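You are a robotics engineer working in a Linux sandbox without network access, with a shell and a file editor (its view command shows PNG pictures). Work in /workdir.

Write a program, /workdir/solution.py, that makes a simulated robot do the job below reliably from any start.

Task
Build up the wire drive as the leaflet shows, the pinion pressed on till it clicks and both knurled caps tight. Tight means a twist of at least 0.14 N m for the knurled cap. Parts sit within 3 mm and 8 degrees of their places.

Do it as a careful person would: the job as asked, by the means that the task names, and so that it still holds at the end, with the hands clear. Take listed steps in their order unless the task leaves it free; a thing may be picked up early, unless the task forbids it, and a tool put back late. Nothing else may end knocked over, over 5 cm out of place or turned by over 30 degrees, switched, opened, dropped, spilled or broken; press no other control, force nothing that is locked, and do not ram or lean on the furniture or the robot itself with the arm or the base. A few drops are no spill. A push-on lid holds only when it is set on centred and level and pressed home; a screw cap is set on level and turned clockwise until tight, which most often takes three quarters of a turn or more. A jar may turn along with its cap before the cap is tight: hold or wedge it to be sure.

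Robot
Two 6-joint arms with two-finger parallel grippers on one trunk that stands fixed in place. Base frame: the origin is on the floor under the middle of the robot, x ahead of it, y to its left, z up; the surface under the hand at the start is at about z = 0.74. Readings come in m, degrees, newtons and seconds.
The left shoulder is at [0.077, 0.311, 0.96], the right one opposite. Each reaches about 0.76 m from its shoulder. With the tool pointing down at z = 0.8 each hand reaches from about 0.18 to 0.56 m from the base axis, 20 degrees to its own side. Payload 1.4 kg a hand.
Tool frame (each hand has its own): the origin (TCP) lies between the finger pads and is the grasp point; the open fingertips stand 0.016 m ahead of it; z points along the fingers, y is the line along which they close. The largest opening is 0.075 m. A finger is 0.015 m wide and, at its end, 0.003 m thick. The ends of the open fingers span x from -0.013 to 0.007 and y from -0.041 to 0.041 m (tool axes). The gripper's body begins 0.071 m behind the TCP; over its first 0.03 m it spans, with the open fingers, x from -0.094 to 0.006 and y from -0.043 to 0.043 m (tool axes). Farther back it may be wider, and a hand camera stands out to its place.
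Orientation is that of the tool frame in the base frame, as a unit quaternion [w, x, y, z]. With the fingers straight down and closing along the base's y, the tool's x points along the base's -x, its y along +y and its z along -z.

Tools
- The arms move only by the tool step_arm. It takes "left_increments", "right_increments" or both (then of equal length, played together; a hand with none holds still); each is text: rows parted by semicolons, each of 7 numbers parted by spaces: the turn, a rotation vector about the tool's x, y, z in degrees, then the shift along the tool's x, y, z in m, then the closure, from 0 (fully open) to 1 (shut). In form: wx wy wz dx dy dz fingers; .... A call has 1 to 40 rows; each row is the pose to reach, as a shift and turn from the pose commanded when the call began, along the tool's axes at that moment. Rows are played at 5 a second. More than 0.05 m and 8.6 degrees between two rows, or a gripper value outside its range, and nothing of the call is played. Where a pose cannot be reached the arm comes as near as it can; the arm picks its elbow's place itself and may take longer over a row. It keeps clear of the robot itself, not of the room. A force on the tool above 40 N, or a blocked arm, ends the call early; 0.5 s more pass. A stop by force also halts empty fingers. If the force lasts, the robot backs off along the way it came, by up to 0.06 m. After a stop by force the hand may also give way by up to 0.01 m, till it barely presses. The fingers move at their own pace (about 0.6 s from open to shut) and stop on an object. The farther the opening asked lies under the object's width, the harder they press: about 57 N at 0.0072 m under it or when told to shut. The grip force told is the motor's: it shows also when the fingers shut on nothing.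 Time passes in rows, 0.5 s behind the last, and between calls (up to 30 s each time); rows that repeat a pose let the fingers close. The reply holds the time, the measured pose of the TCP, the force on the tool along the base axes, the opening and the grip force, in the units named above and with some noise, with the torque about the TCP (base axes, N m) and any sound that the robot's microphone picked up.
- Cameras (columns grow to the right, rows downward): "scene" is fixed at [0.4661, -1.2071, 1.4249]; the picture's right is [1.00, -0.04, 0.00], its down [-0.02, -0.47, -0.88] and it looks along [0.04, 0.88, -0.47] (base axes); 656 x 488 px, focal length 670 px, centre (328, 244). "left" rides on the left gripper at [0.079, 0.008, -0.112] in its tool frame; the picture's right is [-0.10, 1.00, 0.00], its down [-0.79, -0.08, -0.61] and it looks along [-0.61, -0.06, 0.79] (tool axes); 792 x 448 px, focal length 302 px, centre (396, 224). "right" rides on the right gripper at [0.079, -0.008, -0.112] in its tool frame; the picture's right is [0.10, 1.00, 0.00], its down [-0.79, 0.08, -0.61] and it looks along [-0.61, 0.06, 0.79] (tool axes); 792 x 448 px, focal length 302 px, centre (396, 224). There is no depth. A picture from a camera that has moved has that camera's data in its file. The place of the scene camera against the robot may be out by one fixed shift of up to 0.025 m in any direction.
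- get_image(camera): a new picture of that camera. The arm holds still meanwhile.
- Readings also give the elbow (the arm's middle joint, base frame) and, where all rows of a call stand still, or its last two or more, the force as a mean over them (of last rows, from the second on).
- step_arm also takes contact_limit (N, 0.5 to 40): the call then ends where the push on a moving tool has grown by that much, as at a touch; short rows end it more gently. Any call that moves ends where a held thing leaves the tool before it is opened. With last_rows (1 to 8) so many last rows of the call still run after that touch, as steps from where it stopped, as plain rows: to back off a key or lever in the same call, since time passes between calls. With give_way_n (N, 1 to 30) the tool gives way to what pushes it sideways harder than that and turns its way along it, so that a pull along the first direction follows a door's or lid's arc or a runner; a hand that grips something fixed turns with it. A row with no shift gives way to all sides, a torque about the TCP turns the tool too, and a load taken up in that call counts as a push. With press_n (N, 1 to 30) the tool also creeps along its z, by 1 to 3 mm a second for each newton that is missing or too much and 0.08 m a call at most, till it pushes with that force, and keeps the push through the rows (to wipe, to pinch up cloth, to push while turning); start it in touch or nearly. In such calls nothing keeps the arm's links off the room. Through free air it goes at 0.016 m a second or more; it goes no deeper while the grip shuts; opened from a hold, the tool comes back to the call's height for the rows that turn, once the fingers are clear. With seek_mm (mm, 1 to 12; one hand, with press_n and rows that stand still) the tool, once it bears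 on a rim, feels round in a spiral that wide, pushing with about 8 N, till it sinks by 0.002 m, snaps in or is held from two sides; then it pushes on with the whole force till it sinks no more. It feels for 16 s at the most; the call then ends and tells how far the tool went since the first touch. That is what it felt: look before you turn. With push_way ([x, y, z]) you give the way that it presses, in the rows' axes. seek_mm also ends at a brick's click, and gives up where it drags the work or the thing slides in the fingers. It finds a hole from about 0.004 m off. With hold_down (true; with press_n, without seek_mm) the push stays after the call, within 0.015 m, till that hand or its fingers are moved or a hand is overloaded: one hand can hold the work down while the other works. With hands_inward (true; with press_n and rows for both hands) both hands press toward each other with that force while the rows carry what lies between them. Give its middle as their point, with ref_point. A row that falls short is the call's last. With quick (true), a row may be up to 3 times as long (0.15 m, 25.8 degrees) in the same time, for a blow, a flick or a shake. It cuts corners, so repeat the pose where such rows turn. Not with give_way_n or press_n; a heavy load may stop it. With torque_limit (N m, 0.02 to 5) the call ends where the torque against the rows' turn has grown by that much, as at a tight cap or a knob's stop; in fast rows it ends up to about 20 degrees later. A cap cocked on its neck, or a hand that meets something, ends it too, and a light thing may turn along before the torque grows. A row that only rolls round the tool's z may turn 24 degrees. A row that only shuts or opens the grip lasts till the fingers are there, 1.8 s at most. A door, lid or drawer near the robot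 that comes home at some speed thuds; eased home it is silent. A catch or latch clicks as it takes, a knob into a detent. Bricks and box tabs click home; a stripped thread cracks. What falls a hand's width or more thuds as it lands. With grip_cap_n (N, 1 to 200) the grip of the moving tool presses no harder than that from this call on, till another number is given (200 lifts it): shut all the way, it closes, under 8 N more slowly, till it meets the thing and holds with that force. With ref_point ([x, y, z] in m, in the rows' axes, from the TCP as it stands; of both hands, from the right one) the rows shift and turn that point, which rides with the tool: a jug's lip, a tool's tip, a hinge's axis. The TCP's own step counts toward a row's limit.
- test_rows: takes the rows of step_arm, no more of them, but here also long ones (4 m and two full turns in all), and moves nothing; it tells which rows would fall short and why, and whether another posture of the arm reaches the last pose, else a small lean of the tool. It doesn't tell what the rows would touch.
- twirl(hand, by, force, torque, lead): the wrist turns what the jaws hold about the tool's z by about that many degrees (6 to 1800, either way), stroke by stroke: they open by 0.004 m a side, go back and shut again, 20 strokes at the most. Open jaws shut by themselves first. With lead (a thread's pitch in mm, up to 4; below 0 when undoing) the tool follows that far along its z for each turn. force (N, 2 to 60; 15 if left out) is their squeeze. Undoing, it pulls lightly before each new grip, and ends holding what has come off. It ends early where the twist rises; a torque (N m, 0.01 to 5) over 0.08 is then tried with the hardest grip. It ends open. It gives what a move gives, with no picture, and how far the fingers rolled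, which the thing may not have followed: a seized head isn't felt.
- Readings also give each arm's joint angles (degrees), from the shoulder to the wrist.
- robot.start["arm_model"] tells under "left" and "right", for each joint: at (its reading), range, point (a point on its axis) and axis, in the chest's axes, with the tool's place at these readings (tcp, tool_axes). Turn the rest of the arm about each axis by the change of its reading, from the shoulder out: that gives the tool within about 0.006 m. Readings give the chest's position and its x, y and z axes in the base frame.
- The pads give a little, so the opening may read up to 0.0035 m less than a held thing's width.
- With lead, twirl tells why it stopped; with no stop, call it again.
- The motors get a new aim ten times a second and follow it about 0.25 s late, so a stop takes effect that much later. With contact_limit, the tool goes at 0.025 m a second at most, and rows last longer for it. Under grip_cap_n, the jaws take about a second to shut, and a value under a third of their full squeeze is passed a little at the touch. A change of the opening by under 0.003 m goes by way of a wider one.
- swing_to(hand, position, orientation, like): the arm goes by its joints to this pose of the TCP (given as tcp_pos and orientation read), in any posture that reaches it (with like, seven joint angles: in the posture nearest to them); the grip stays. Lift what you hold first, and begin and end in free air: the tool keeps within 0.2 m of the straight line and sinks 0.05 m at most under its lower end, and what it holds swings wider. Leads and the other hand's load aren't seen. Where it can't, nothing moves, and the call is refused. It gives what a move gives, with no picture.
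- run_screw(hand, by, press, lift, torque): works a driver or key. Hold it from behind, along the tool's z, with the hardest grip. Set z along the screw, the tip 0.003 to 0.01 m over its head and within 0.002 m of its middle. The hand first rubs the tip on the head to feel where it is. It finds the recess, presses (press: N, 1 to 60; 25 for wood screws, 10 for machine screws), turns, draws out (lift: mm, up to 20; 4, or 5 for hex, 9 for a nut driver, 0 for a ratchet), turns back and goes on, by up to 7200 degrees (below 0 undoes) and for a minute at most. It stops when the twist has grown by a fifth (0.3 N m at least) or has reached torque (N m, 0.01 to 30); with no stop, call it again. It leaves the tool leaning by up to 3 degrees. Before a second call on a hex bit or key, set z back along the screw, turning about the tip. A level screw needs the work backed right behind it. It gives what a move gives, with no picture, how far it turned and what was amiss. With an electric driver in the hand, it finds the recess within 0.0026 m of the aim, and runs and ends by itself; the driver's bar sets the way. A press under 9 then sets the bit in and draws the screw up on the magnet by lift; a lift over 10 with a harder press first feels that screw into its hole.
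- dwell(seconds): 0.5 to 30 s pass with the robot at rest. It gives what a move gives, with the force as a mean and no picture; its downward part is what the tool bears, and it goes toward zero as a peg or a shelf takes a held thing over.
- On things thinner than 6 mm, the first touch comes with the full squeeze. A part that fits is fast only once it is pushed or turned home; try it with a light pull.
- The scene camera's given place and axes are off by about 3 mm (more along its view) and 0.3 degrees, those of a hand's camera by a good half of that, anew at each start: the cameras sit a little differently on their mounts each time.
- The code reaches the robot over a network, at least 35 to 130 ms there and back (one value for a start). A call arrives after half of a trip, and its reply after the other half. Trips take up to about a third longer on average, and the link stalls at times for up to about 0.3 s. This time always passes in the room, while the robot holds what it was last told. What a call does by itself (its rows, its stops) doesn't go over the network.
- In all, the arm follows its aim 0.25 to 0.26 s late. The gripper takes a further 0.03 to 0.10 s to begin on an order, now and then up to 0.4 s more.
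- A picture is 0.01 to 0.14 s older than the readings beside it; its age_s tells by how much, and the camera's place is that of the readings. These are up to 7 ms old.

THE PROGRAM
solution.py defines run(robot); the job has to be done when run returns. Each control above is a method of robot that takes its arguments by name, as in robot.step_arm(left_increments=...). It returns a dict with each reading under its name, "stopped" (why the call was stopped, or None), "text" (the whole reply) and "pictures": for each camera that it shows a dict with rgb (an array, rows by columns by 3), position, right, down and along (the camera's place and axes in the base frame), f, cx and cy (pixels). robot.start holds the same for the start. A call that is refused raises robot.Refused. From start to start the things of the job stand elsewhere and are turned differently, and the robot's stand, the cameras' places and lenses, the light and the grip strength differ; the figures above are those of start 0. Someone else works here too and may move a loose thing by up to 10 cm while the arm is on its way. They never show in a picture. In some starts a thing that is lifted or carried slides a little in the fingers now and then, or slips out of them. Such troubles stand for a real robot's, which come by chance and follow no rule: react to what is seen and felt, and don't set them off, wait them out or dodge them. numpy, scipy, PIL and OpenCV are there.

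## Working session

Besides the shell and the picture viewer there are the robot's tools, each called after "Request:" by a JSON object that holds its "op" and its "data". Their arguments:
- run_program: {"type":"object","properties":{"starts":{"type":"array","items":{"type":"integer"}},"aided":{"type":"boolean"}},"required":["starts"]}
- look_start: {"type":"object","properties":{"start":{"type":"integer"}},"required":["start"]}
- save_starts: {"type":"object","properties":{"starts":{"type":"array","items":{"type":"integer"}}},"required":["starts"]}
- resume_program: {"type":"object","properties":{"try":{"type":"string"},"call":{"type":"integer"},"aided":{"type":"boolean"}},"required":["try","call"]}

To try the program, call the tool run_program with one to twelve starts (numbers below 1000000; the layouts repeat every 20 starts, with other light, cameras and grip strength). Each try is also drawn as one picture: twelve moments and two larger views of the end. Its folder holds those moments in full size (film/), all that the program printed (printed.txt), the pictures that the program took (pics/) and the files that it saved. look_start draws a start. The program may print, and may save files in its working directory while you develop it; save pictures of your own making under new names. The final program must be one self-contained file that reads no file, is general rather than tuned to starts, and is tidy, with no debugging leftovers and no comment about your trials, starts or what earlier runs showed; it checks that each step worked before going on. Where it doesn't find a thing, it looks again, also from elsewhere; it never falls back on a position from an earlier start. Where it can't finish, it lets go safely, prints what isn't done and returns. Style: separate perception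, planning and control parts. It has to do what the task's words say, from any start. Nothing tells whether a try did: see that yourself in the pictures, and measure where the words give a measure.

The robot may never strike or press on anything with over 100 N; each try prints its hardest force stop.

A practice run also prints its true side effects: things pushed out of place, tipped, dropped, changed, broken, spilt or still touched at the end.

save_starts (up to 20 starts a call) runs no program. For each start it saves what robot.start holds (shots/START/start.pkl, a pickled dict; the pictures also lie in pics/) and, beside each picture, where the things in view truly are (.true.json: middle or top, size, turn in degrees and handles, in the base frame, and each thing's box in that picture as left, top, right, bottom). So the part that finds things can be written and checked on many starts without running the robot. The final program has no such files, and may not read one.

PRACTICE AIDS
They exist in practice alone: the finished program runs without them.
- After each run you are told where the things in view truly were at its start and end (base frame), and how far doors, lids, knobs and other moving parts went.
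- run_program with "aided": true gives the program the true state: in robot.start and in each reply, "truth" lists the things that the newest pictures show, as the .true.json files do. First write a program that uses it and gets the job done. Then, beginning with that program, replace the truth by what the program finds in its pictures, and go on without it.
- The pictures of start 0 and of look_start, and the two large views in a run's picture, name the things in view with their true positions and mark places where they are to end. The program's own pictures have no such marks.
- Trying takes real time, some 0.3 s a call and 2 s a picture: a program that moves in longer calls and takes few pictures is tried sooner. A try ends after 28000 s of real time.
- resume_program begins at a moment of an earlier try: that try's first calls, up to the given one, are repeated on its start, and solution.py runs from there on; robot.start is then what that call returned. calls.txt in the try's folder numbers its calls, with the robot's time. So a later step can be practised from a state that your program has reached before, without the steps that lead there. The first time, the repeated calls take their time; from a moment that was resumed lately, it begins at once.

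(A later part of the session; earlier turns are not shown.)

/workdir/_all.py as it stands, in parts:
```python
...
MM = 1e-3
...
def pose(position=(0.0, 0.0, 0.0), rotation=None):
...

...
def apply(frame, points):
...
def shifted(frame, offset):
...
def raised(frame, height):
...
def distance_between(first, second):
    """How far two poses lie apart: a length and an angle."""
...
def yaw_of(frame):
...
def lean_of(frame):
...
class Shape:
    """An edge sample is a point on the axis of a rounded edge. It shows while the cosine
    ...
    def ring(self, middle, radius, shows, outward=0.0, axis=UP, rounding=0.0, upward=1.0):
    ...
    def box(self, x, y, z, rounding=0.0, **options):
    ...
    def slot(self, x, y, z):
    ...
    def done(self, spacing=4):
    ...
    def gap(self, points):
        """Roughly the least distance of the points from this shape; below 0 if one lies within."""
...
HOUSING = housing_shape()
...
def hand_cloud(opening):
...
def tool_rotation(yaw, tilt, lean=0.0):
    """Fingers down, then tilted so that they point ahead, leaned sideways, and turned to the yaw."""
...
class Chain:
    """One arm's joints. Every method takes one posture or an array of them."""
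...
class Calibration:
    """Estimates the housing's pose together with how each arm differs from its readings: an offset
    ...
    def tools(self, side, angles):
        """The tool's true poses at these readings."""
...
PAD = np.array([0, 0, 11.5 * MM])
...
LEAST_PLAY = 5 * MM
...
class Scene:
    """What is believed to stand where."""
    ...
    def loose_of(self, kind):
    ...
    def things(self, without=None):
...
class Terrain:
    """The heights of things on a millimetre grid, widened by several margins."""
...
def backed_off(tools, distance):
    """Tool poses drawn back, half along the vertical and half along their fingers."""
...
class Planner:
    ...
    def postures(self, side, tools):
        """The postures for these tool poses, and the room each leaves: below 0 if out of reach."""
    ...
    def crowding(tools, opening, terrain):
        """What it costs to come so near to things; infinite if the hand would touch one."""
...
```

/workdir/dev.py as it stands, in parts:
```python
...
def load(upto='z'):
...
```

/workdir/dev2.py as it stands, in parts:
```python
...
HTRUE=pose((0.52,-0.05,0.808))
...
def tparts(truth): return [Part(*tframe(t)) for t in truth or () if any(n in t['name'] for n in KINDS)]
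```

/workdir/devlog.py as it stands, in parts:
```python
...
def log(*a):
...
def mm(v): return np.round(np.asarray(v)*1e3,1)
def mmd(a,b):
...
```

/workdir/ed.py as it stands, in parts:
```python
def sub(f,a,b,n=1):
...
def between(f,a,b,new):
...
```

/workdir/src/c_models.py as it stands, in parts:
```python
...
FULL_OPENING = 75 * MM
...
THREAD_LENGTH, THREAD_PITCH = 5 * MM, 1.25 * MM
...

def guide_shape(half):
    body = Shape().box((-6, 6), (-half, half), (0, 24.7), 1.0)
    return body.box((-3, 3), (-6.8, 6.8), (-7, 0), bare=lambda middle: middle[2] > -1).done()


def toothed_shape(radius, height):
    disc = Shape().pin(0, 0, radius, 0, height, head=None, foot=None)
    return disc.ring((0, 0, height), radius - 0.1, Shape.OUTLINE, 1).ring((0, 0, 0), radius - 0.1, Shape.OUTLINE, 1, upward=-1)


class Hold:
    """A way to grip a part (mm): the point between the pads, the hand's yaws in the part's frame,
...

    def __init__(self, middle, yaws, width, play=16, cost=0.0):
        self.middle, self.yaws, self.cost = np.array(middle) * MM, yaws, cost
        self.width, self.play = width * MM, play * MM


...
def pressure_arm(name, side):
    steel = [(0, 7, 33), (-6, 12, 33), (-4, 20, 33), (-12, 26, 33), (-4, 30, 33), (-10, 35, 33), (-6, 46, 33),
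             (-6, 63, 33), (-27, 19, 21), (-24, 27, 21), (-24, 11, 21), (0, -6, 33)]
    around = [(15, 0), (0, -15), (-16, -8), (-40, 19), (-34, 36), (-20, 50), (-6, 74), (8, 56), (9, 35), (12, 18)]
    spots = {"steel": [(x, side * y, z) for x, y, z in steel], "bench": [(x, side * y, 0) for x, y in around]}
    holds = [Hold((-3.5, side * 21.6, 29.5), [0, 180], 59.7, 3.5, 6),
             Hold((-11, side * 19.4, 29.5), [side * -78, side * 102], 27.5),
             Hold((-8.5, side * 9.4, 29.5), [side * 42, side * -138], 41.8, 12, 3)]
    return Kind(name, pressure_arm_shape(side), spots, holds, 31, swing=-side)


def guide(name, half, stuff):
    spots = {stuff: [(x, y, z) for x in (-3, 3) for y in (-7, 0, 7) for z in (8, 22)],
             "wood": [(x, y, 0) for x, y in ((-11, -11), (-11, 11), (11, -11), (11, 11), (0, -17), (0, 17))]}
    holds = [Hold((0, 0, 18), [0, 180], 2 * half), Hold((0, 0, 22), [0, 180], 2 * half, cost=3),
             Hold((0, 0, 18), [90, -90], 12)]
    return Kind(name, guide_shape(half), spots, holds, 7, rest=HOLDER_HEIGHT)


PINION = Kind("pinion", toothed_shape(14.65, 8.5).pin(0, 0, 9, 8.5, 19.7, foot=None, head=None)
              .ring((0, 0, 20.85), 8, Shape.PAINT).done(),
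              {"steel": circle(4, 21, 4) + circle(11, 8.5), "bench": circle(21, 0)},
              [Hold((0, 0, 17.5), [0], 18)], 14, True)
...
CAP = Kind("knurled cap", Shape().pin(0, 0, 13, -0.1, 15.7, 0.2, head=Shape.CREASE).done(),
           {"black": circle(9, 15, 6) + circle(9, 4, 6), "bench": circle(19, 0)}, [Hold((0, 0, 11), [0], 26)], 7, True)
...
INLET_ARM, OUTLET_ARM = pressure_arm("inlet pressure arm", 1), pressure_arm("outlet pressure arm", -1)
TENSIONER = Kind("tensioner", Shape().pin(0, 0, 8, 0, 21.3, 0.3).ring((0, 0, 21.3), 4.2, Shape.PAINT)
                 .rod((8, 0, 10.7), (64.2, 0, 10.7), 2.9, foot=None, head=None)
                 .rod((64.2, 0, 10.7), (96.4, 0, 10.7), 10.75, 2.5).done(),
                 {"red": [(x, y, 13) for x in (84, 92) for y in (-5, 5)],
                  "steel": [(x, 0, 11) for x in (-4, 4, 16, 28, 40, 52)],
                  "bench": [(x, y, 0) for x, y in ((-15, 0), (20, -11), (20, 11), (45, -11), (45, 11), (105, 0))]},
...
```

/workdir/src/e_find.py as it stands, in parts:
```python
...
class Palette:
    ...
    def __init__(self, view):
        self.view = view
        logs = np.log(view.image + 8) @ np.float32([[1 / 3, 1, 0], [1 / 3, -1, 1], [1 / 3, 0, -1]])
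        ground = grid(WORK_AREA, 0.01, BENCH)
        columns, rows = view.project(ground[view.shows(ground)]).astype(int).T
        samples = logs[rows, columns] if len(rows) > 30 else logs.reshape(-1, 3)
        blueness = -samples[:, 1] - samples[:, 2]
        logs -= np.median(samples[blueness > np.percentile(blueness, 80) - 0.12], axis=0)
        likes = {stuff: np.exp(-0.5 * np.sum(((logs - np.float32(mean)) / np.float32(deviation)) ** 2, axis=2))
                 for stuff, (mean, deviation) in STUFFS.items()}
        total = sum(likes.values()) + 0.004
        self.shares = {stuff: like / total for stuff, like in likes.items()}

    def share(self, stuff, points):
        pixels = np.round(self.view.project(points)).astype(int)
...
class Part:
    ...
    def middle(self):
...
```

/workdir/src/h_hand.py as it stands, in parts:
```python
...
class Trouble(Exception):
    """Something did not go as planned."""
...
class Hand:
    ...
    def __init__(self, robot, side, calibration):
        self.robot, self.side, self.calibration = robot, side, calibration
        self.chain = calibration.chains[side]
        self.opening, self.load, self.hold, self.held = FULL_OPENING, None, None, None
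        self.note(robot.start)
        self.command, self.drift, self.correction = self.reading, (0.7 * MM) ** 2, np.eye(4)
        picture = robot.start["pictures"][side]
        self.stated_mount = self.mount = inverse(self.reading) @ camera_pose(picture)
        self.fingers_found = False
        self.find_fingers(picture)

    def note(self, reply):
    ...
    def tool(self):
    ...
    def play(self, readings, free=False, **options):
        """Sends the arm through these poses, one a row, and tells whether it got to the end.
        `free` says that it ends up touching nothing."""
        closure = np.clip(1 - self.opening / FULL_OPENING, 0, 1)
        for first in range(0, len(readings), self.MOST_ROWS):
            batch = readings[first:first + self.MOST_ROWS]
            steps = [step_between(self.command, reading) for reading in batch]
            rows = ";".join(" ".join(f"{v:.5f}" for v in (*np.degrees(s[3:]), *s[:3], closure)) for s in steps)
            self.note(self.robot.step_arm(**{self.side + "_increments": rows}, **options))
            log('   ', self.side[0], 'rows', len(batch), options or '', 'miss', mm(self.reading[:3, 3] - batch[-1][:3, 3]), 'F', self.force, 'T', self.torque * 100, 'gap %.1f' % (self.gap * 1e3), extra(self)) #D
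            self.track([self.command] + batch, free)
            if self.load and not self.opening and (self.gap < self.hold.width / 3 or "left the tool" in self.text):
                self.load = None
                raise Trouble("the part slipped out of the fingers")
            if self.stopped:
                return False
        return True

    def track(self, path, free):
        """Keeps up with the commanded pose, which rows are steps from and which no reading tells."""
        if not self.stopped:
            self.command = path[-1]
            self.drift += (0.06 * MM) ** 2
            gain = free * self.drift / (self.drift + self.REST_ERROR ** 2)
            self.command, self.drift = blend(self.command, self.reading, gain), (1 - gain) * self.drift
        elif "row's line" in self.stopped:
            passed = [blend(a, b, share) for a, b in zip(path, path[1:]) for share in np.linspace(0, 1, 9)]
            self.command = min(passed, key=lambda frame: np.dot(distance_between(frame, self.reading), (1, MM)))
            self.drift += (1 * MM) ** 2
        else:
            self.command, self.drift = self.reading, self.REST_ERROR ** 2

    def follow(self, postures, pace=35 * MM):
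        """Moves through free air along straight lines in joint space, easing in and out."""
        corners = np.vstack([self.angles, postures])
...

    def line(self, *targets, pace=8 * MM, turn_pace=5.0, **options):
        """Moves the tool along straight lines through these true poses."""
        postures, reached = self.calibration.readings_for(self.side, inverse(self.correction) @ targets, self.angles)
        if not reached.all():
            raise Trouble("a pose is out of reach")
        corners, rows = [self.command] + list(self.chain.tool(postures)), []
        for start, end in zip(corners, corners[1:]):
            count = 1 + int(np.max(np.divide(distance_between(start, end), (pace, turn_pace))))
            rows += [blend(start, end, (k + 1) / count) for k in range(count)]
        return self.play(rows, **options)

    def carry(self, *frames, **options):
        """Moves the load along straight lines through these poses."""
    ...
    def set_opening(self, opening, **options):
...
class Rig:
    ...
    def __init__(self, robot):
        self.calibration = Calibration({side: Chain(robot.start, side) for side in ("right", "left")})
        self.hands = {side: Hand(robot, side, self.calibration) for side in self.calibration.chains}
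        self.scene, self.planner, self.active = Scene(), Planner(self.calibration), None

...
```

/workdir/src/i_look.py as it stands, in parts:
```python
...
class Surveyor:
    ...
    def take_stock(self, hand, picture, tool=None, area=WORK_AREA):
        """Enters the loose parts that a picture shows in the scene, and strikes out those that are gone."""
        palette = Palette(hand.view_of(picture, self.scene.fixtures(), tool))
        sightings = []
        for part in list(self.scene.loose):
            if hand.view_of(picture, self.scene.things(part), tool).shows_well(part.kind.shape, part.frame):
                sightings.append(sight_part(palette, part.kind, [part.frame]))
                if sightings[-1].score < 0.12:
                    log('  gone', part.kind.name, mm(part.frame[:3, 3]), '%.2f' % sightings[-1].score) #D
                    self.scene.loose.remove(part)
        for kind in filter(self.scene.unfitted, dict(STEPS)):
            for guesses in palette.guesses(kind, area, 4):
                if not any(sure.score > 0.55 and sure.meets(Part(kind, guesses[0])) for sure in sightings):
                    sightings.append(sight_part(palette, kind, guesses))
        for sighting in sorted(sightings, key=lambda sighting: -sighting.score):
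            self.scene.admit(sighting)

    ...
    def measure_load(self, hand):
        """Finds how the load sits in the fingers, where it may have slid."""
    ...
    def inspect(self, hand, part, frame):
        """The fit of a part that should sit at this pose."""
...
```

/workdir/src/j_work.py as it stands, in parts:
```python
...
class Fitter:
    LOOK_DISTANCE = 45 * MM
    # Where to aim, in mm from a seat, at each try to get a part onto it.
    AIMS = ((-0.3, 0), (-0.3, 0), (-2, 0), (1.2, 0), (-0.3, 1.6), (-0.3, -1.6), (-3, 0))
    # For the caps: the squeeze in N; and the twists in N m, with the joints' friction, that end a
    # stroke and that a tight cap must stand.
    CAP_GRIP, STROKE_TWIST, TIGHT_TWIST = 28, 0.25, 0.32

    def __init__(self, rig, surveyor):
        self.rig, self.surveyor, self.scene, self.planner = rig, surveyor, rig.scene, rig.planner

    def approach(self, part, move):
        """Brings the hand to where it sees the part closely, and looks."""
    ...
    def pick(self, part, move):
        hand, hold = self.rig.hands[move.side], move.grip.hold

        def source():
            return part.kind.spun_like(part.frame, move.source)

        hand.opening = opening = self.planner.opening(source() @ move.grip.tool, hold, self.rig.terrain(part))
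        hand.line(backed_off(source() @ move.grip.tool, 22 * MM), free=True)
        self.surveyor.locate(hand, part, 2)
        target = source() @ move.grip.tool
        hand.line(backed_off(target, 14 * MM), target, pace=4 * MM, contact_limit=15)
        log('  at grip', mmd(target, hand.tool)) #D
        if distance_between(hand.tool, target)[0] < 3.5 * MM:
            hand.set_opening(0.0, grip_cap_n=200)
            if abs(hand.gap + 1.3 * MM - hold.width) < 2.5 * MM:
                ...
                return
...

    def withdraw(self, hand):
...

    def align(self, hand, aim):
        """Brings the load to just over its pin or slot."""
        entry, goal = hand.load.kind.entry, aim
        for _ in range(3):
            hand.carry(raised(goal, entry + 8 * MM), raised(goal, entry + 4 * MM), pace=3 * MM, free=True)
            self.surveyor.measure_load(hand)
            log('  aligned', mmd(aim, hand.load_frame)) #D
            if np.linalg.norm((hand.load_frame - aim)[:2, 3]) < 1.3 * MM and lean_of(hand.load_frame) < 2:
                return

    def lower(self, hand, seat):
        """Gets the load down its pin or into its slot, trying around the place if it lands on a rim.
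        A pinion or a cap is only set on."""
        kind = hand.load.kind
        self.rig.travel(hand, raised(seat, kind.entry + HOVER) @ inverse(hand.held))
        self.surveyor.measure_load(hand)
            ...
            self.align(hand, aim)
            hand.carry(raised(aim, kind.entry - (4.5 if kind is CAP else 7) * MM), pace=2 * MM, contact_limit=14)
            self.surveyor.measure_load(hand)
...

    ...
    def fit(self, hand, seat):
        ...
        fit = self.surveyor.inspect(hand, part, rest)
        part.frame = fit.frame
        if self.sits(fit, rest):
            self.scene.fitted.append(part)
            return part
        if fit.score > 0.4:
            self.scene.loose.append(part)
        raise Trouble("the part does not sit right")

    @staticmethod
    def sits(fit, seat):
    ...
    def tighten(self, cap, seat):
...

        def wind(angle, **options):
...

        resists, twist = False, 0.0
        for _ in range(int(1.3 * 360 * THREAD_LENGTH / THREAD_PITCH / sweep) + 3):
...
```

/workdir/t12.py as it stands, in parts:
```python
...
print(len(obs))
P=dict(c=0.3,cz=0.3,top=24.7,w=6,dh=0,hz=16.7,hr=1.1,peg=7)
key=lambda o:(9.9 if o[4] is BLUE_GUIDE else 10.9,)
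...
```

View /workdir/v/a.png

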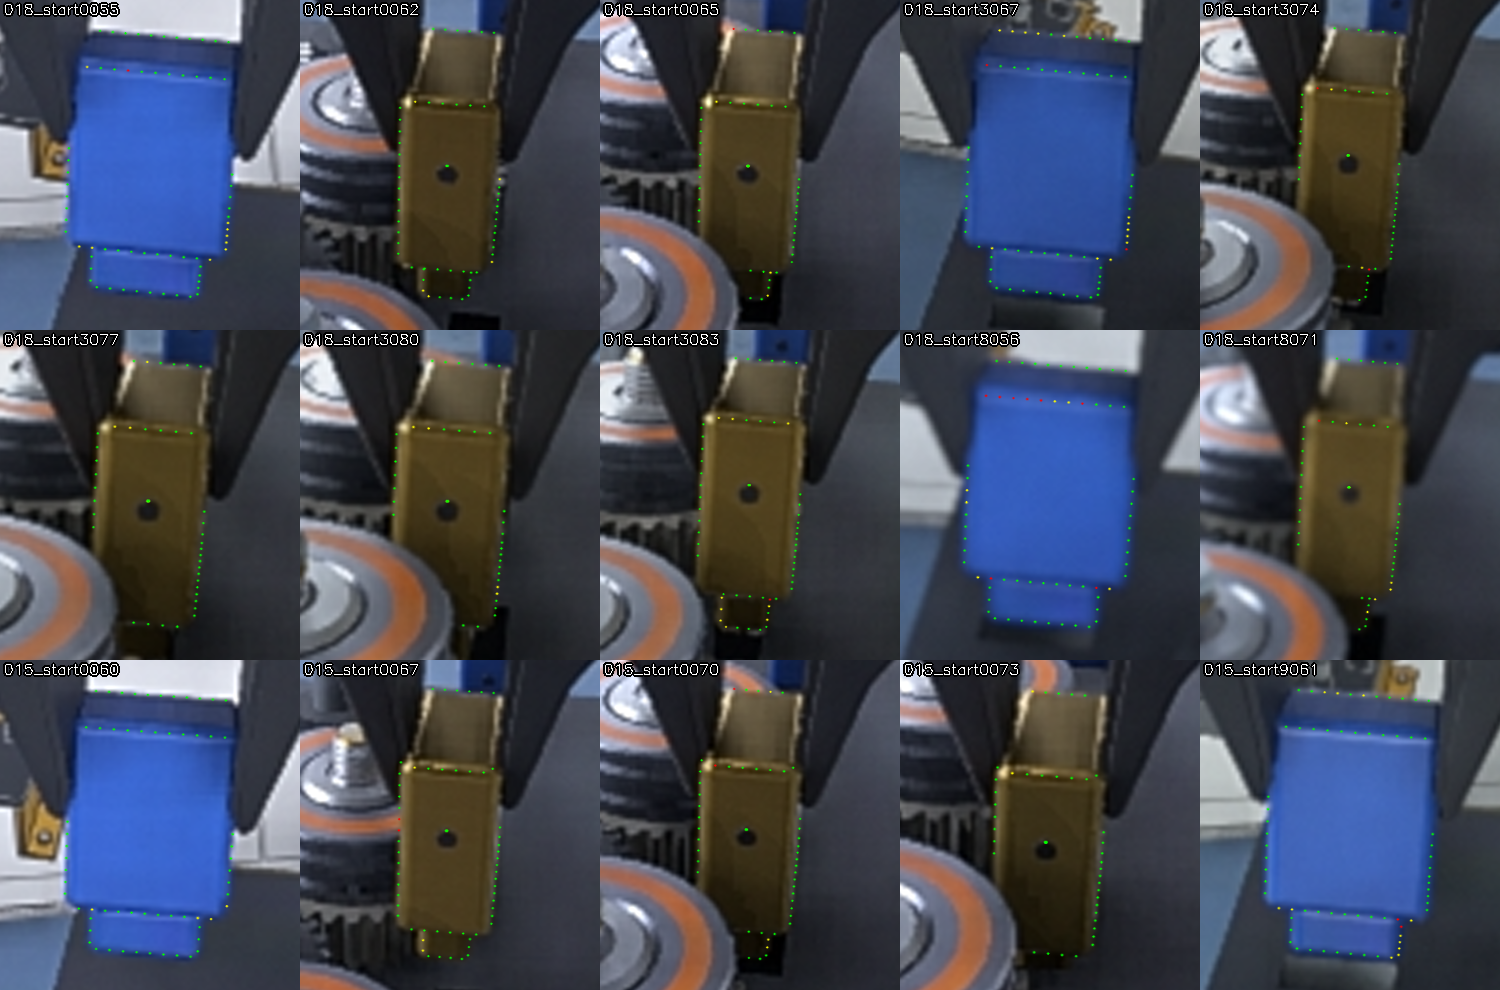

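```bash
cd /workdir && sed -i 's/P=dict(c=0.3,cz=0.3,top=24.7,w=6,dh=0,hz=16.7,hr=1.1,peg=7)/P=dict(c=0.7,cz=0.7,top=24.7,w=6,dh=0,hz=14.6,hr=1.15,peg=7)/' t12.py; export OMP_NUM_THREADS=1 OPENBLAS_NUM_THREADS=1; timeout 500 python t12.py
```

```text
51
score 0.837 0.705
{'c': 0.86, 'cz': 0.8, 'top': 24.56, 'w': 6.04, 'dh': -0.01, 'hz': 14.5, 'hr': 1.11, 'peg': 6.87}
old ('blue wire guide',) 20 [ 0.1  0.2 -0.3  0.  -0.7 -0.2  8.1 47.1] [0.9 0.4 1.2 0.6 0.8 0.8 1.  9.4]
old ('brass wire guide',) 31 [-0.1 -0.1 -0.5 -0.1  0.   0.3  7.9 34.2] [0.5 0.8 0.7 1.3 1.  1.2 1.5 6.9]
new ('blue wire guide',) 20 [-0.1  0.2  0.   0.  -0.3 -0.3  8.1 58.8] [0.8 0.4 0.9 0.5 1.1 0.9 1.1 9.9]
new ('brass wire guide',) 31 [-0.1 -0.3 -0.2 -0.5  0.   0.3  7.9 56.7] [0.4 0.6 0.6 0.6 1.2 1.2 1.6 6.6]
```

```bash
cd /workdir && python - <<'E'
from ed import *
f='src/c_models.py'
between(f,'def guide_shape','def toothed_shape','''def guide_shape(half):
    body = Shape().box((-6, 6), (-half, half), (0, 24.6), 1.0)
    for side in (1, -1):
        body.line((side * 5.2, 1 - half, 23.8), (side * 5.2, half - 1, 23.8), (side, 0, 1), Shape.NOOK)
        body.line((-5, side * (half - 0.8), 23.8), (5, side * (half - 0.8), 23.8), (0, side, 1), Shape.NOOK)
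        body.ring((0, side * (half + 0.1), 14.5), 1.1, (0.4, 1.1), axis=np.array([0, side, 0]))
    return body.box((-3, 3), (-6.8, 6.8), (-6.9, 0), bare=lambda middle: middle[2] > -1).done()


''')
sub(f,'''    holds = [Hold((0, 0, 18), [0, 180], 2 * half), Hold((0, 0, 22), [0, 180], 2 * half, cost=3),
             Hold((0, 0, 18), [90, -90], 12)]''','''    holds = [Hold((0, 0, 18), [0, 180], 2 * half), Hold((2.5, 0, 20.5), [0], 2 * half, cost=2),
             Hold((0, 0, 18), [90, -90], 12, cost=6)]''')
sub(f,'''"steel": [(x, 0, 11) for x in (-4, 4, 16, 28, 40, 52)],''','''"shiny": [(x, 0, 11) for x in (-4, 4, 16, 28, 40, 52)],''')
sub(f,'[side * 42, side * -138], 41.8, 12, 3)','[side * 45, side * -135], 41.8, 12, 5)')
f='src/e_find.py'
sub(f,'''        self.shares = {stuff: like / total for stuff, like in likes.items()}
''','''        self.shares = {stuff: like / total for stuff, like in likes.items()}
        self.shares["shiny"] = np.maximum(self.shares["steel"], 0.6 * (1 - self.shares["bench"] - self.shares["red"]))
''')
sub('src/i_look.py','sightings[-1].score < 0.12','sightings[-1].score < 0.07')
f='src/h_hand.py'
sub(f,'''        self.opening, self.load, self.hold, self.held = FULL_OPENING, None, None, None
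''','''        self.opening, self.load, self.hold, self.held, self.partner = FULL_OPENING, None, None, None, None
''')
sub(f,'''            self.note(self.robot.step_arm(**{self.side + "_increments": rows}, **options))
''','''            reply = self.robot.step_arm(**{self.side + "_increments": rows}, **options)
            self.note(reply)
            self.partner.note(reply)
''')
sub(f,'''            self.command, self.drift = self.reading, self.REST_ERROR ** 2

    def follow''','''            self.command, self.drift = self.reading, self.REST_ERROR ** 2
            self.partner.command = self.partner.reading

    def follow''')
sub(f,'''    def line(self, *targets, pace=8 * MM, turn_pace=5.0, **options):
        """Moves the tool along straight lines through these true poses."""
''','''    def line(self, *targets, pace=8 * MM, turn_pace=5.0, onward=False, **options):
        """Moves the tool along straight lines through these true poses. Going `onward`, the way that
        it came, it will trail its command much as it does now, and aims off for that."""
        lead = onward * 0.8 * (self.command - self.reading)[:3, 3]
''')
sub(f,'''[self.command] + list(self.chain.tool(postures)), []''','''[self.command] + [shifted(tool, lead) for tool in self.chain.tool(postures)], []''')
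sub(f,'''        self.scene, self.planner, self.active =''','''        for hand, partner in itertools.permutations(self.hands.values()):
            hand.partner = partner
        self.scene, self.planner, self.active =''')
f='src/j_work.py'
sub(f,'''        hand.line(backed_off(target, 14 * MM), target, pace=4 * MM, contact_limit=15)
        log('  at grip', mmd(target, hand.tool)) #D
        if distance_between(hand.tool, target)[0] < 3.5 * MM:''','''        hand.line(backed_off(target, 14 * MM), target, pace=4 * MM, onward=True, contact_limit=15)
        log('  at grip', mmd(target, hand.tool)) #D
        if 1.8 * MM < distance_between(hand.tool, target)[0] < 5 * MM:
            hand.line(target, onward=True, contact_limit=10)
            log('  at grip', mmd(target, hand.tool)) #D
        if distance_between(hand.tool, target)[0] < 3 * MM:''')
between(f,'    def align(','    def lower(','''    def align(self, hand, aim):
        """Brings the load to just over its pin or slot."""
        entry = hand.load.kind.entry
        for _ in range(2):
            hand.carry(raised(aim, entry + 9 * MM), raised(aim, entry + 4.5 * MM), pace=3 * MM, free=True)
            self.surveyor.measure_load(hand)
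            if lean_of(hand.load_frame) < 2:
                break
        for height in (4, 3.3, 2.6):
            log('  aligned', mmd(aim, hand.load_frame)) #D
            if np.linalg.norm((hand.load_frame - aim)[:2, 3]) < 0.8 * MM:
                break
            hand.carry(raised(aim, entry + height * MM), onward=True)

''')
sub(f,'''hand.carry(raised(aim, kind.entry - (4.5 if kind is CAP else 7) * MM), pace=2 * MM, contact_limit=14)''',
'''hand.carry(raised(aim, kind.entry - (4 if kind is CAP else 5.5) * MM), pace=2 * MM, onward=True, contact_limit=14)''')
sub(f,'AIMS = ((-0.3, 0), (-0.3, 0), (-2, 0), (1.2, 0), (-0.3, 1.6), (-0.3, -1.6), (-3, 0))','AIMS = ((0, 0), (0, 0), (-1.3, 0), (1.3, 0), (0, 1.3), (0, -1.3), (-2.5, 0), (2.5, 0))')
sub(f,'''        part.frame = fit.frame
        if self.sits(fit, rest):
            self.scene.fitted.append(part)
            return part
        if fit.score > 0.4:
            self.scene.loose.append(part)''','''        if self.sits(fit, rest):
            part.frame = rest
            self.scene.fitted.append(part)
            return part
        if fit.score > 0.4:
            part.frame = fit.frame
            self.scene.loose.append(part)''')
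between(f,'        resists, twist = False, 0.0',None,'''        def stands_twist():
            for angle in range(18, min(sweep, 70), 6):
                wind(angle, turn_pace=3)
                if hand.torque[2] > self.TIGHT_TWIST:
                    return True
            return False

        resists = is_tight = False
        for _ in range(int(1.3 * 360 * THREAD_LENGTH / THREAD_PITCH / sweep) + 3):
            wind(0, free=True)
            hand.set_opening(0.0, grip_cap_n=self.FIRM_GRIP if resists else self.LIGHT_GRIP)
            if resists:
                is_tight, resists = stands_twist(), False
            else:
                resists = not wind(sweep, torque_limit=self.STROKE_TWIST)
                height = max(0.0, height - THREAD_PITCH * sweep / 360)
            hand.set_opening(opening)
            if is_tight:
                break
        self.withdraw(hand)
        cap.frame = raised(seat, height)
        if not (is_tight and self.sits(self.surveyor.inspect(hand, cap, cap.frame), seat)):
            raise Trouble("the cap is not tight")


''')
between(f,'    # For the caps','    def __init__','''    # For the caps: the squeezes in N to run one down and to tighten it; and the twists in N m,
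    # with the joints' friction, that end a stroke and that a tight cap must stand.
    LIGHT_GRIP, FIRM_GRIP = 18, 40
    STROKE_TWIST, TIGHT_TWIST = 0.22, 0.34

''')
E
grep -n "drift','mount'" devlog.py | head -2
cat > t13.py <<'E'
from dev2 import *
L=pickle.load(open('layouts.pkl','rb'));start=pickle.load(open('runs/007_start0/start.pkl','rb'))
C=Calibration({s:Chain(start,s) for s in('left','right')});C.housing=HTRUE;P=Planner(C)
for n,kind in ((5,PINION),(19,PINION),(4,INLET_ARM),(13,OUTLET_ARM),(18,OUTLET_ARM)):
    S=Scene();S.loose=tparts(L[n]);p=S.loose_of(kind)[0]
    if kind is not PINION: S.loose=[q for q in S.loose if q.kind in(TENSIONER,OUTLET_ARM,kind)]
    T=Terrain(S.things(p));print(n,kind.name,mm(p.frame[:3,3]),yaw_of(p.frame))
    for hi,hold in enumerate(kind.holds):
      for side in('left','right'):
        opts=[(y,t,l) for y in (range(0,360,10) if kind.is_round else [a+b for a in hold.yaws for b in (-30,-20,-10,0,10,20,30)]) for t in (-50,-40,-30,-20,-10,0,10,20,25,30,35,40,45,50,55) for l in (-30,-20,-10,0,10,20,30)]
        R=[tool_rotation(*o) for o in opts];tools=np.array([p.frame@pose(hold.middle-r@PAD,r) for r in R])
        ang,room=P.postures(side,tools);ok=room>-12
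        if not ok.any(): continue
        cr=np.full(len(opts),np.inf);cr[ok]=P.crowding(tools[ok],hold.width+min(hold.play,LEAST_PLAY),T)
        good=[(abs(opts[i][2])+(0 if kind.is_round else min(abs(opts[i][0]-a) for a in hold.yaws)),-room[i],opts[i],cr[i]) for i in np.flatnonzero(np.isfinite(cr))]
        good.sort();o=[];last=None
        for g in good:
            if g[0]!=last: o.append('%s room %.0f cr %.0f'%(g[2],-g[1],g[3]));last=g[0]
        print('   h',hi,side,o[:5])
E
export OMP_NUM_THREADS=1 OPENBLAS_NUM_THREADS=1; timeout 550 python t13.py
```

```text
22:      hands={s:{k:getattr(h,k) for k in ('command','drift','mount','stated_mount','opening','fingers_found')} for s,h in _rig[0].hands.items()},correction=hand.correction,opening=hand.opening,hold=hand.load and hand.load.kind.holds.index(hand.hold),cal={k:v for k,v in hand.calibration.__dict__.items() if k!='chains'},Traceback (most recent call last):
  File "/workdir/t13.py", line 7, in <module>
    T=Terrain(S.things(p));print(n,kind.name,mm(p.frame[:3,3]),yaw_of(p.frame))
                                             ^^
NameError: name 'mm' is not defined. Did you mean: 'MM'?
```

```bash
cd /workdir && sed -i '1s/.*/from kv import */' t13.py; export OMP_NUM_THREADS=1 OPENBLAS_NUM_THREADS=1; timeout 550 python t13.py
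```

```text
5 pinion [ 91.   76.  -68.3] 0.0
   h 0 left []
   h 0 right []
19 pinion [ 95.   68.  -68.3] 0.0
   h 0 left []
   h 0 right []
4 inlet pressure arm [ 118.2 -117.6  -68.3] -2.0
   h 0 left []
   h 0 right ['(10, 30, 0) room 19 cr 9', '(10, 30, 10) room 22 cr 6', '(0, 25, 30) room 25 cr 0', '(10, 35, 30) room 37 cr 9', '(20, 40, 30) room 37 cr 6']
   h 1 left []
   h 1 right ['(-78, -20, 20) room 17 cr 9', '(-68, -10, 20) room 10 cr 9', '(-68, -20, 30) room 25 cr 0', '(-58, -10, 30) room 23 cr 0', '(-48, 0, 30) room 26 cr 0']
   h 2 right ['(45, 50, 30) room 26 cr 3', '(15, 30, 10) room 25 cr 9', '(15, 30, 20) room 24 cr 6', '(15, 35, 30) room 35 cr 6']
13 outlet pressure arm [ 241.2 -301.8  -68.3] -29.999999999999996
   h 0 right ['(0, 55, 0) room 7 cr 6', '(10, 55, 0) room 16 cr 6', '(20, 55, 0) room 20 cr 6', '(0, 50, 30) room 26 cr 0', '(-10, 50, 30) room 27 cr 0']
   h 1 right ['(78, 50, -20) room -0 cr 0', '(78, 50, -30) room 23 cr 0', '(68, 50, -30) room 29 cr 0', '(58, 50, -30) room 30 cr 0', '(48, 50, -30) room 29 cr 0']
   h 2 right ['(-35, 50, 30) room 10 cr 0', '(-25, 50, 30) room 21 cr 0', '(-15, 50, 30) room 26 cr 0']
18 outlet pressure arm [ 222.5 -293.3  -68.3] -13.0
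   h 0 right ['(0, 55, 0) room 28 cr 6', '(10, 55, 0) room 29 cr 6', '(20, 55, 0) room 26 cr 6', '(-10, 50, 20) room 26 cr 0', '(-10, 50, 30) room 31 cr 0']
   h 1 right ['(78, 45, -30) room 12 cr 0', '(68, 50, -30) room 26 cr 0', '(58, 50, -30) room 34 cr 0', '(48, 50, -30) room 37 cr 0']
   h 2 right ['(-45, 50, 20) room 11 cr 0', '(-45, 50, 30) room 29 cr 0', '(-35, 50, 30) room 34 cr 0', '(-25, 50, 30) room 36 cr 0', '(-15, 50, 30) room 35 cr 0']
```

```bash
cd /workdir && cat > t14.py <<'E'
from kv import *
L=pickle.load(open('layouts.pkl','rb'));start=pickle.load(open('runs/007_start0/start.pkl','rb'))
C=Calibration({s:Chain(start,s) for s in('left','right')});C.housing=HTRUE;P=Planner(C)
for n,kind in ((5,PINION),(19,PINION)):
    S=Scene();S.loose=tparts(L[n]);p=S.loose_of(kind)[0];print([(q.kind.name[:8],mm(q.frame[:2,3])) for q in S.loose if q.frame[1,3]>0])
    hold=kind.holds[0]
    for side in('left',):
      for l in (-20,0,20):
        print('lean',l)
        for y in range(-110,1,10):
            row=[]
            for t in (20,25,30,35,40,45,50,55):
                r=tool_rotation(y,t,l);T=p.frame@pose(hold.middle-r@PAD,r);room=P.postures(side,[T])[1][0]
                g=lambda o:min(HOUSING.gap(apply(T,hand_cloud(o)))*1e3,99)
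                row.append('%4.0f/%3.0f/%3.0f'%(room,g(0.023),g(0)) if room>-10 else '      -     ')
            print(y,' '.join(row))
E
export OMP_NUM_THREADS=1 OPENBLAS_NUM_THREADS=1; timeout 550 python t14.py; ls shots/5/pics
```

```text
[('drive ge', array([-140.,  218.])), ('feed rol', array([-63.,  53.])), ('drive ge', array([-13., 339.])), ('feed rol', array([122., 278.])), ('pinion', array([91., 76.])), ('knurled ', array([ 15., 251.])), ('knurled ', array([187., 348.]))]
lean -20
-110       -            -            -            -            -            -            -            -     
-100       -            -            -            -            -            -            -            -     
-90       -            -            -            -            -            -            -            -     
-80       -            -            -            -            -            -            -            -     
-70       -            -            -            -            -            -            -            -     
-60       -            -            -            -            -            -        10/ -5/ -3   24/ -5/ -2
-50       -            -            -            -        -6/ -5/ -5   17/ -5/ -5   29/ -5/ -4   38/ -5/ -4
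-40       -            -            -        -5/ -5/ -5   18/ -5/ -5   31/ -5/ -5   40/ -5/ -5   47/ -5/ -5
-30       -            -            -        16/ -5/ -5   29/ -5/ -5   39/ -5/ -5   47/ -5/ -5   54/ -5/ -5
-20       -            -        10/ -5/ -5   26/ -5/ -5   36/ -5/ -5   45/ -5/ -5   52/ -5/ -5   58/ -5/ -5
-10       -        -0/ -5/ -5   20/ -5/ -5   32/ -5/ -5   41/ -5/ -5   48/ -5/ -5   55/ -5/ -5   60/ -5/ -5
0       -        11/ -5/ -5   25/ -5/ -5   35/ -5/ -5   43/ -5/ -5   50/ -5/ -5   55/ -5/ -5   60/ -5/ -5
lean 0
-110       -            -            -            -            -            -            -            -     
-100       -            -            -            -            -            -            -            -     
-90       -            -            -            -            -            -            -            -     
-80       -            -            -            -            -        -3/ -5/ -4   10/ -5/ -4   18/ -5/ -3
-70       -            -            -            -         7/ -5/ -5   19/ -5/ -5   28/ -5/ -5   34/ -5/ -4
-60       -            -            -         5/ -5/ -5   20/ -5/ -5   30/ -5/ -5   38/ -5/ -5   44/ -5/ -5
-50       -            -            -        15/ -5/ -5   27/ -5/ -5   37/ -5/ -5   44/ -5/ -5   51/ -5/ -5
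-40       -            -        -1/ -5/ -5   19/ -5/ -5   31/ -5/ -5   41/ -5/ -5   48/ -5/ -5   54/ -5/ -5
-30       -            -         2/ -5/ -5   21/ -5/ -5   33/ -5/ -5   43/ -5/ -5   50/ -5/ -5   56/ -5/ -5
-20       -            -         2/ -5/ -5   21/ -5/ -5   33/ -5/ -5   42/ -5/ -5   50/ -5/ -5   56/ -5/ -5
-10       -            -        -3/ -5/ -5   18/ -5/ -5   31/ -5/ -5   40/ -5/ -5   47/ -5/ -5   54/ -5/ -5
0       -            -            -        12/ -5/ -5   26/ -5/ -5   35/ -5/ -5   43/ -5/ -5   49/ -5/ -5
lean 20
-110       -            -            -            -            -            -            -            -     
-100       -            -            -            -            -            -            -            -     
-90       -            -            -            -            -            -            -            -     
-80   11/ -5/ -5   21/ -5/ -5   28/ -5/ -5   34/ -5/ -5   39/ -5/ -5   42/ -5/ -5   45/ -5/ -5   47/ -5/ -5
-70    7/ -5/ -5   20/ -5/ -5   29/ -5/ -5   36/ -5/ -5   42/ -5/ -5   47/ -5/ -5   51/ -5/ -5   54/ -5/ -5
-60   -5/ -5/ -5   16/ -5/ -5   28/ -5/ -5   37/ -5/ -5   44/ -5/ -5   49/ -5/ -5   54/ -5/ -5   58/ -5/ -5
-50       -         9/ -5/ -5   24/ -5/ -5   35/ -5/ -5   43/ -5/ -5   50/ -5/ -5   55/ -5/ -5   60/ -5/ -5
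-40       -        -7/ -5/ -5   17/ -5/ -5   30/ -5/ -5   40/ -5/ -5   48/ -5/ -5   54/ -5/ -5   59/ -5/ -5
-30       -            -         6/ -5/ -5   23/ -5/ -5   35/ -5/ -5   44/ -7/ -7   51/ -5/ -5   57/ -6/ -6
-20       -            -            -        12/ -5/ -5   27/ -5/ -5   37/ -5/ -5   45/ -5/ -5   52/ -5/ -5
-10       -            -            -            -        13/-11/-11   27/-10/-10   37/ -9/ -9   45/-11/-11
0       -            -            -            -            -        11/-12/-12   25/-16/-16   35/-18/-18
[('drive ge', array([-61., 180.])), ('feed rol', array([-59.,  70.])), ('drive ge', array([-154.,  234.])), ('feed rol', array([ 95., 242.])), ('pinion', array([95., 68.])), ('knurled ', array([-72., 248.])), ('knurled ', array([ 27., 438.]))]
lean -20
-110       -            -            -            -            -            -            -            -     
-100       -            -            -            -            -            -            -            -     
-90       -            -            -            -            -            -            -            -     
-80       -            -            -            -            -            -            -            -     
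-70       -            -            -            -            -            -            -            -     
-60       -            -            -            -            -            -         4/ -5/ -4   20/ -5/ -4
-50       -            -            -            -            -        12/ -5/ -5   26/ -5/ -5   35/ -5/ -4
-40       -            -            -            -        13/ -5/ -5   27/ -5/ -5   37/ -5/ -5   45/ -5/ -5
-30       -            -            -        10/ -5/ -5   26/ -5/ -5   36/ -5/ -5   45/ -5/ -5   51/ -5/ -5
-20       -            -         3/ -5/ -5   21/ -5/ -5   33/ -5/ -5   42/ -5/ -5   49/ -5/ -5   55/ -5/ -5
-10       -            -        15/ -5/ -5   28/ -5/ -5   38/ -5/ -5   46/ -5/ -5   52/ -5/ -5   57/ -5/ -5
0       -         5/ -5/ -5   21/ -5/ -5   32/ -5/ -5   40/ -5/ -5   47/ -5/ -5   52/ -5/ -5   57/ -5/ -5
lean 0
-110       -            -            -            -            -            -            -            -     
-100       -            -            -            -            -            -            -            -     
-90       -            -            -            -            -            -            -            -     
-80       -            -            -            -            -            -         4/ -5/ -4   14/ -5/ -3
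-70       -            -            -            -        -0/ -5/ -5   14/ -5/ -5   24/ -5/ -5   31/ -5/ -4
-60       -            -            -        -4/ -5/ -5   15/ -5/ -5   26/ -5/ -5   35/ -5/ -5   41/ -5/ -5
-50       -            -            -         8/ -5/ -5   23/ -5/ -5   33/ -5/ -5   41/ -5/ -5   48/ -5/ -5
-40       -            -            -        14/ -5/ -5   28/ -5/ -5   38/ -5/ -5   45/ -5/ -5   52/ -5/ -5
-30       -            -            -        16/ -5/ -5   29/ -5/ -5   39/ -5/ -5   47/ -5/ -5   54/ -5/ -5
-20       -            -            -        16/ -5/ -5   29/ -5/ -5   39/ -5/ -5   47/ -5/ -5   53/ -5/ -5
-10       -            -            -        12/ -5/ -5   26/ -5/ -5   36/ -5/ -5   44/ -5/ -5   51/ -5/ -5
0       -            -            -         5/ -5/ -5   21/ -5/ -5   31/ -5/ -5   39/ -5/ -5   46/ -5/ -5
lean 20
-110       -            -            -            -            -            -            -            -     
-100       -            -            -            -            -            -            -            -     
-90       -            -            -            -            -            -            -            -     
-80    4/ -5/ -5   16/ -5/ -5   24/ -5/ -5   30/ -5/ -5   35/ -5/ -5   39/ -5/ -5   42/ -5/ -5   45/ -5/ -5
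-70   -4/ -5/ -5   14/ -5/ -5   25/ -5/ -5   33/ -5/ -5   39/ -5/ -5   44/ -5/ -5   48/ -5/ -5   52/ -5/ -5
-60       -        10/ -5/ -5   23/ -5/ -5   33/ -5/ -5   40/ -5/ -5   47/ -5/ -5   52/ -5/ -5   56/ -5/ -5
-50       -        -0/ -5/ -5   19/ -5/ -5   31/ -5/ -5   39/ -5/ -5   47/ -5/ -5   52/ -5/ -5   57/ -5/ -5
-40       -            -        11/ -5/ -5   26/ -5/ -5   36/ -5/ -5   45/ -5/ -5   51/ -5/ -5   57/ -5/ -5
-30       -            -        -6/ -5/ -5   18/ -5/ -5   31/ -5/ -5   40/ -5/ -5   48/ -5/ -5   54/ -5/ -5
-20       -            -            -         3/ -8/ -8   21/ -7/ -7   33/ -7/ -7   42/ -7/ -7   49/ -7/ -7
-10       -            -            -            -         5/-12/-12   22/-16/-16   33/-15/-15   42/-15/-15
0       -            -            -            -            -         2/-11/-11   19/-16/-16   30/-19/-19
000_left.json
000_left.png
000_left.true.json
000_right.json
000_right.png
000_right.true.json
000_scene.json
000_scene.png
000_scene.true.json
```

Request:
{"op": "look_start", "data": {"start": 5}}

```text
time_s: 0.0
left_tcp_pos: [0.2669, 0.4553, 1.0001]
left_orientation: [-0.002, -0.003, 1.0, 0.004]
left_force: [0.0, 0.4, 0.0]
left_wrist_torque: [0.0, 0.0, 0.01]
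left_finger_gap: 0.075
left_grasp_force: 0.0
left_joint angles: [-31.6, 5.1, 0.0, 94.8, 80.1, 90.4, -31.3]
left_elbow: [0.0961, 0.3232, 1.2212]
right_tcp_pos: [0.2531, -0.4666, 1.0005]
right_orientation: [0.0, 0.002, 1.0, -0.004]
right_force: [0.2, 0.6, 0.5]
right_wrist_torque: [0.02, 0.0, 0.02]
right_finger_gap: 0.0748
right_grasp_force: 0.1
right_joint angles: [-34.9, 3.7, 0.0, 96.1, 79.9, 90.4, -34.6]
right_elbow: [0.0894, -0.3232, 1.2228]
chest position: [-0.0002, -0.0001, 0.9599]
chest axes: [[1.0, -0.0002, 0.0], [0.0002, 1.0, 0.0], [0.0, 0.0, 1.0]]
pictures: runs/019_start5/pics/000_scene.png, runs/019_start5/pics/000_right.png, runs/019_start5/pics/000_left.png
```

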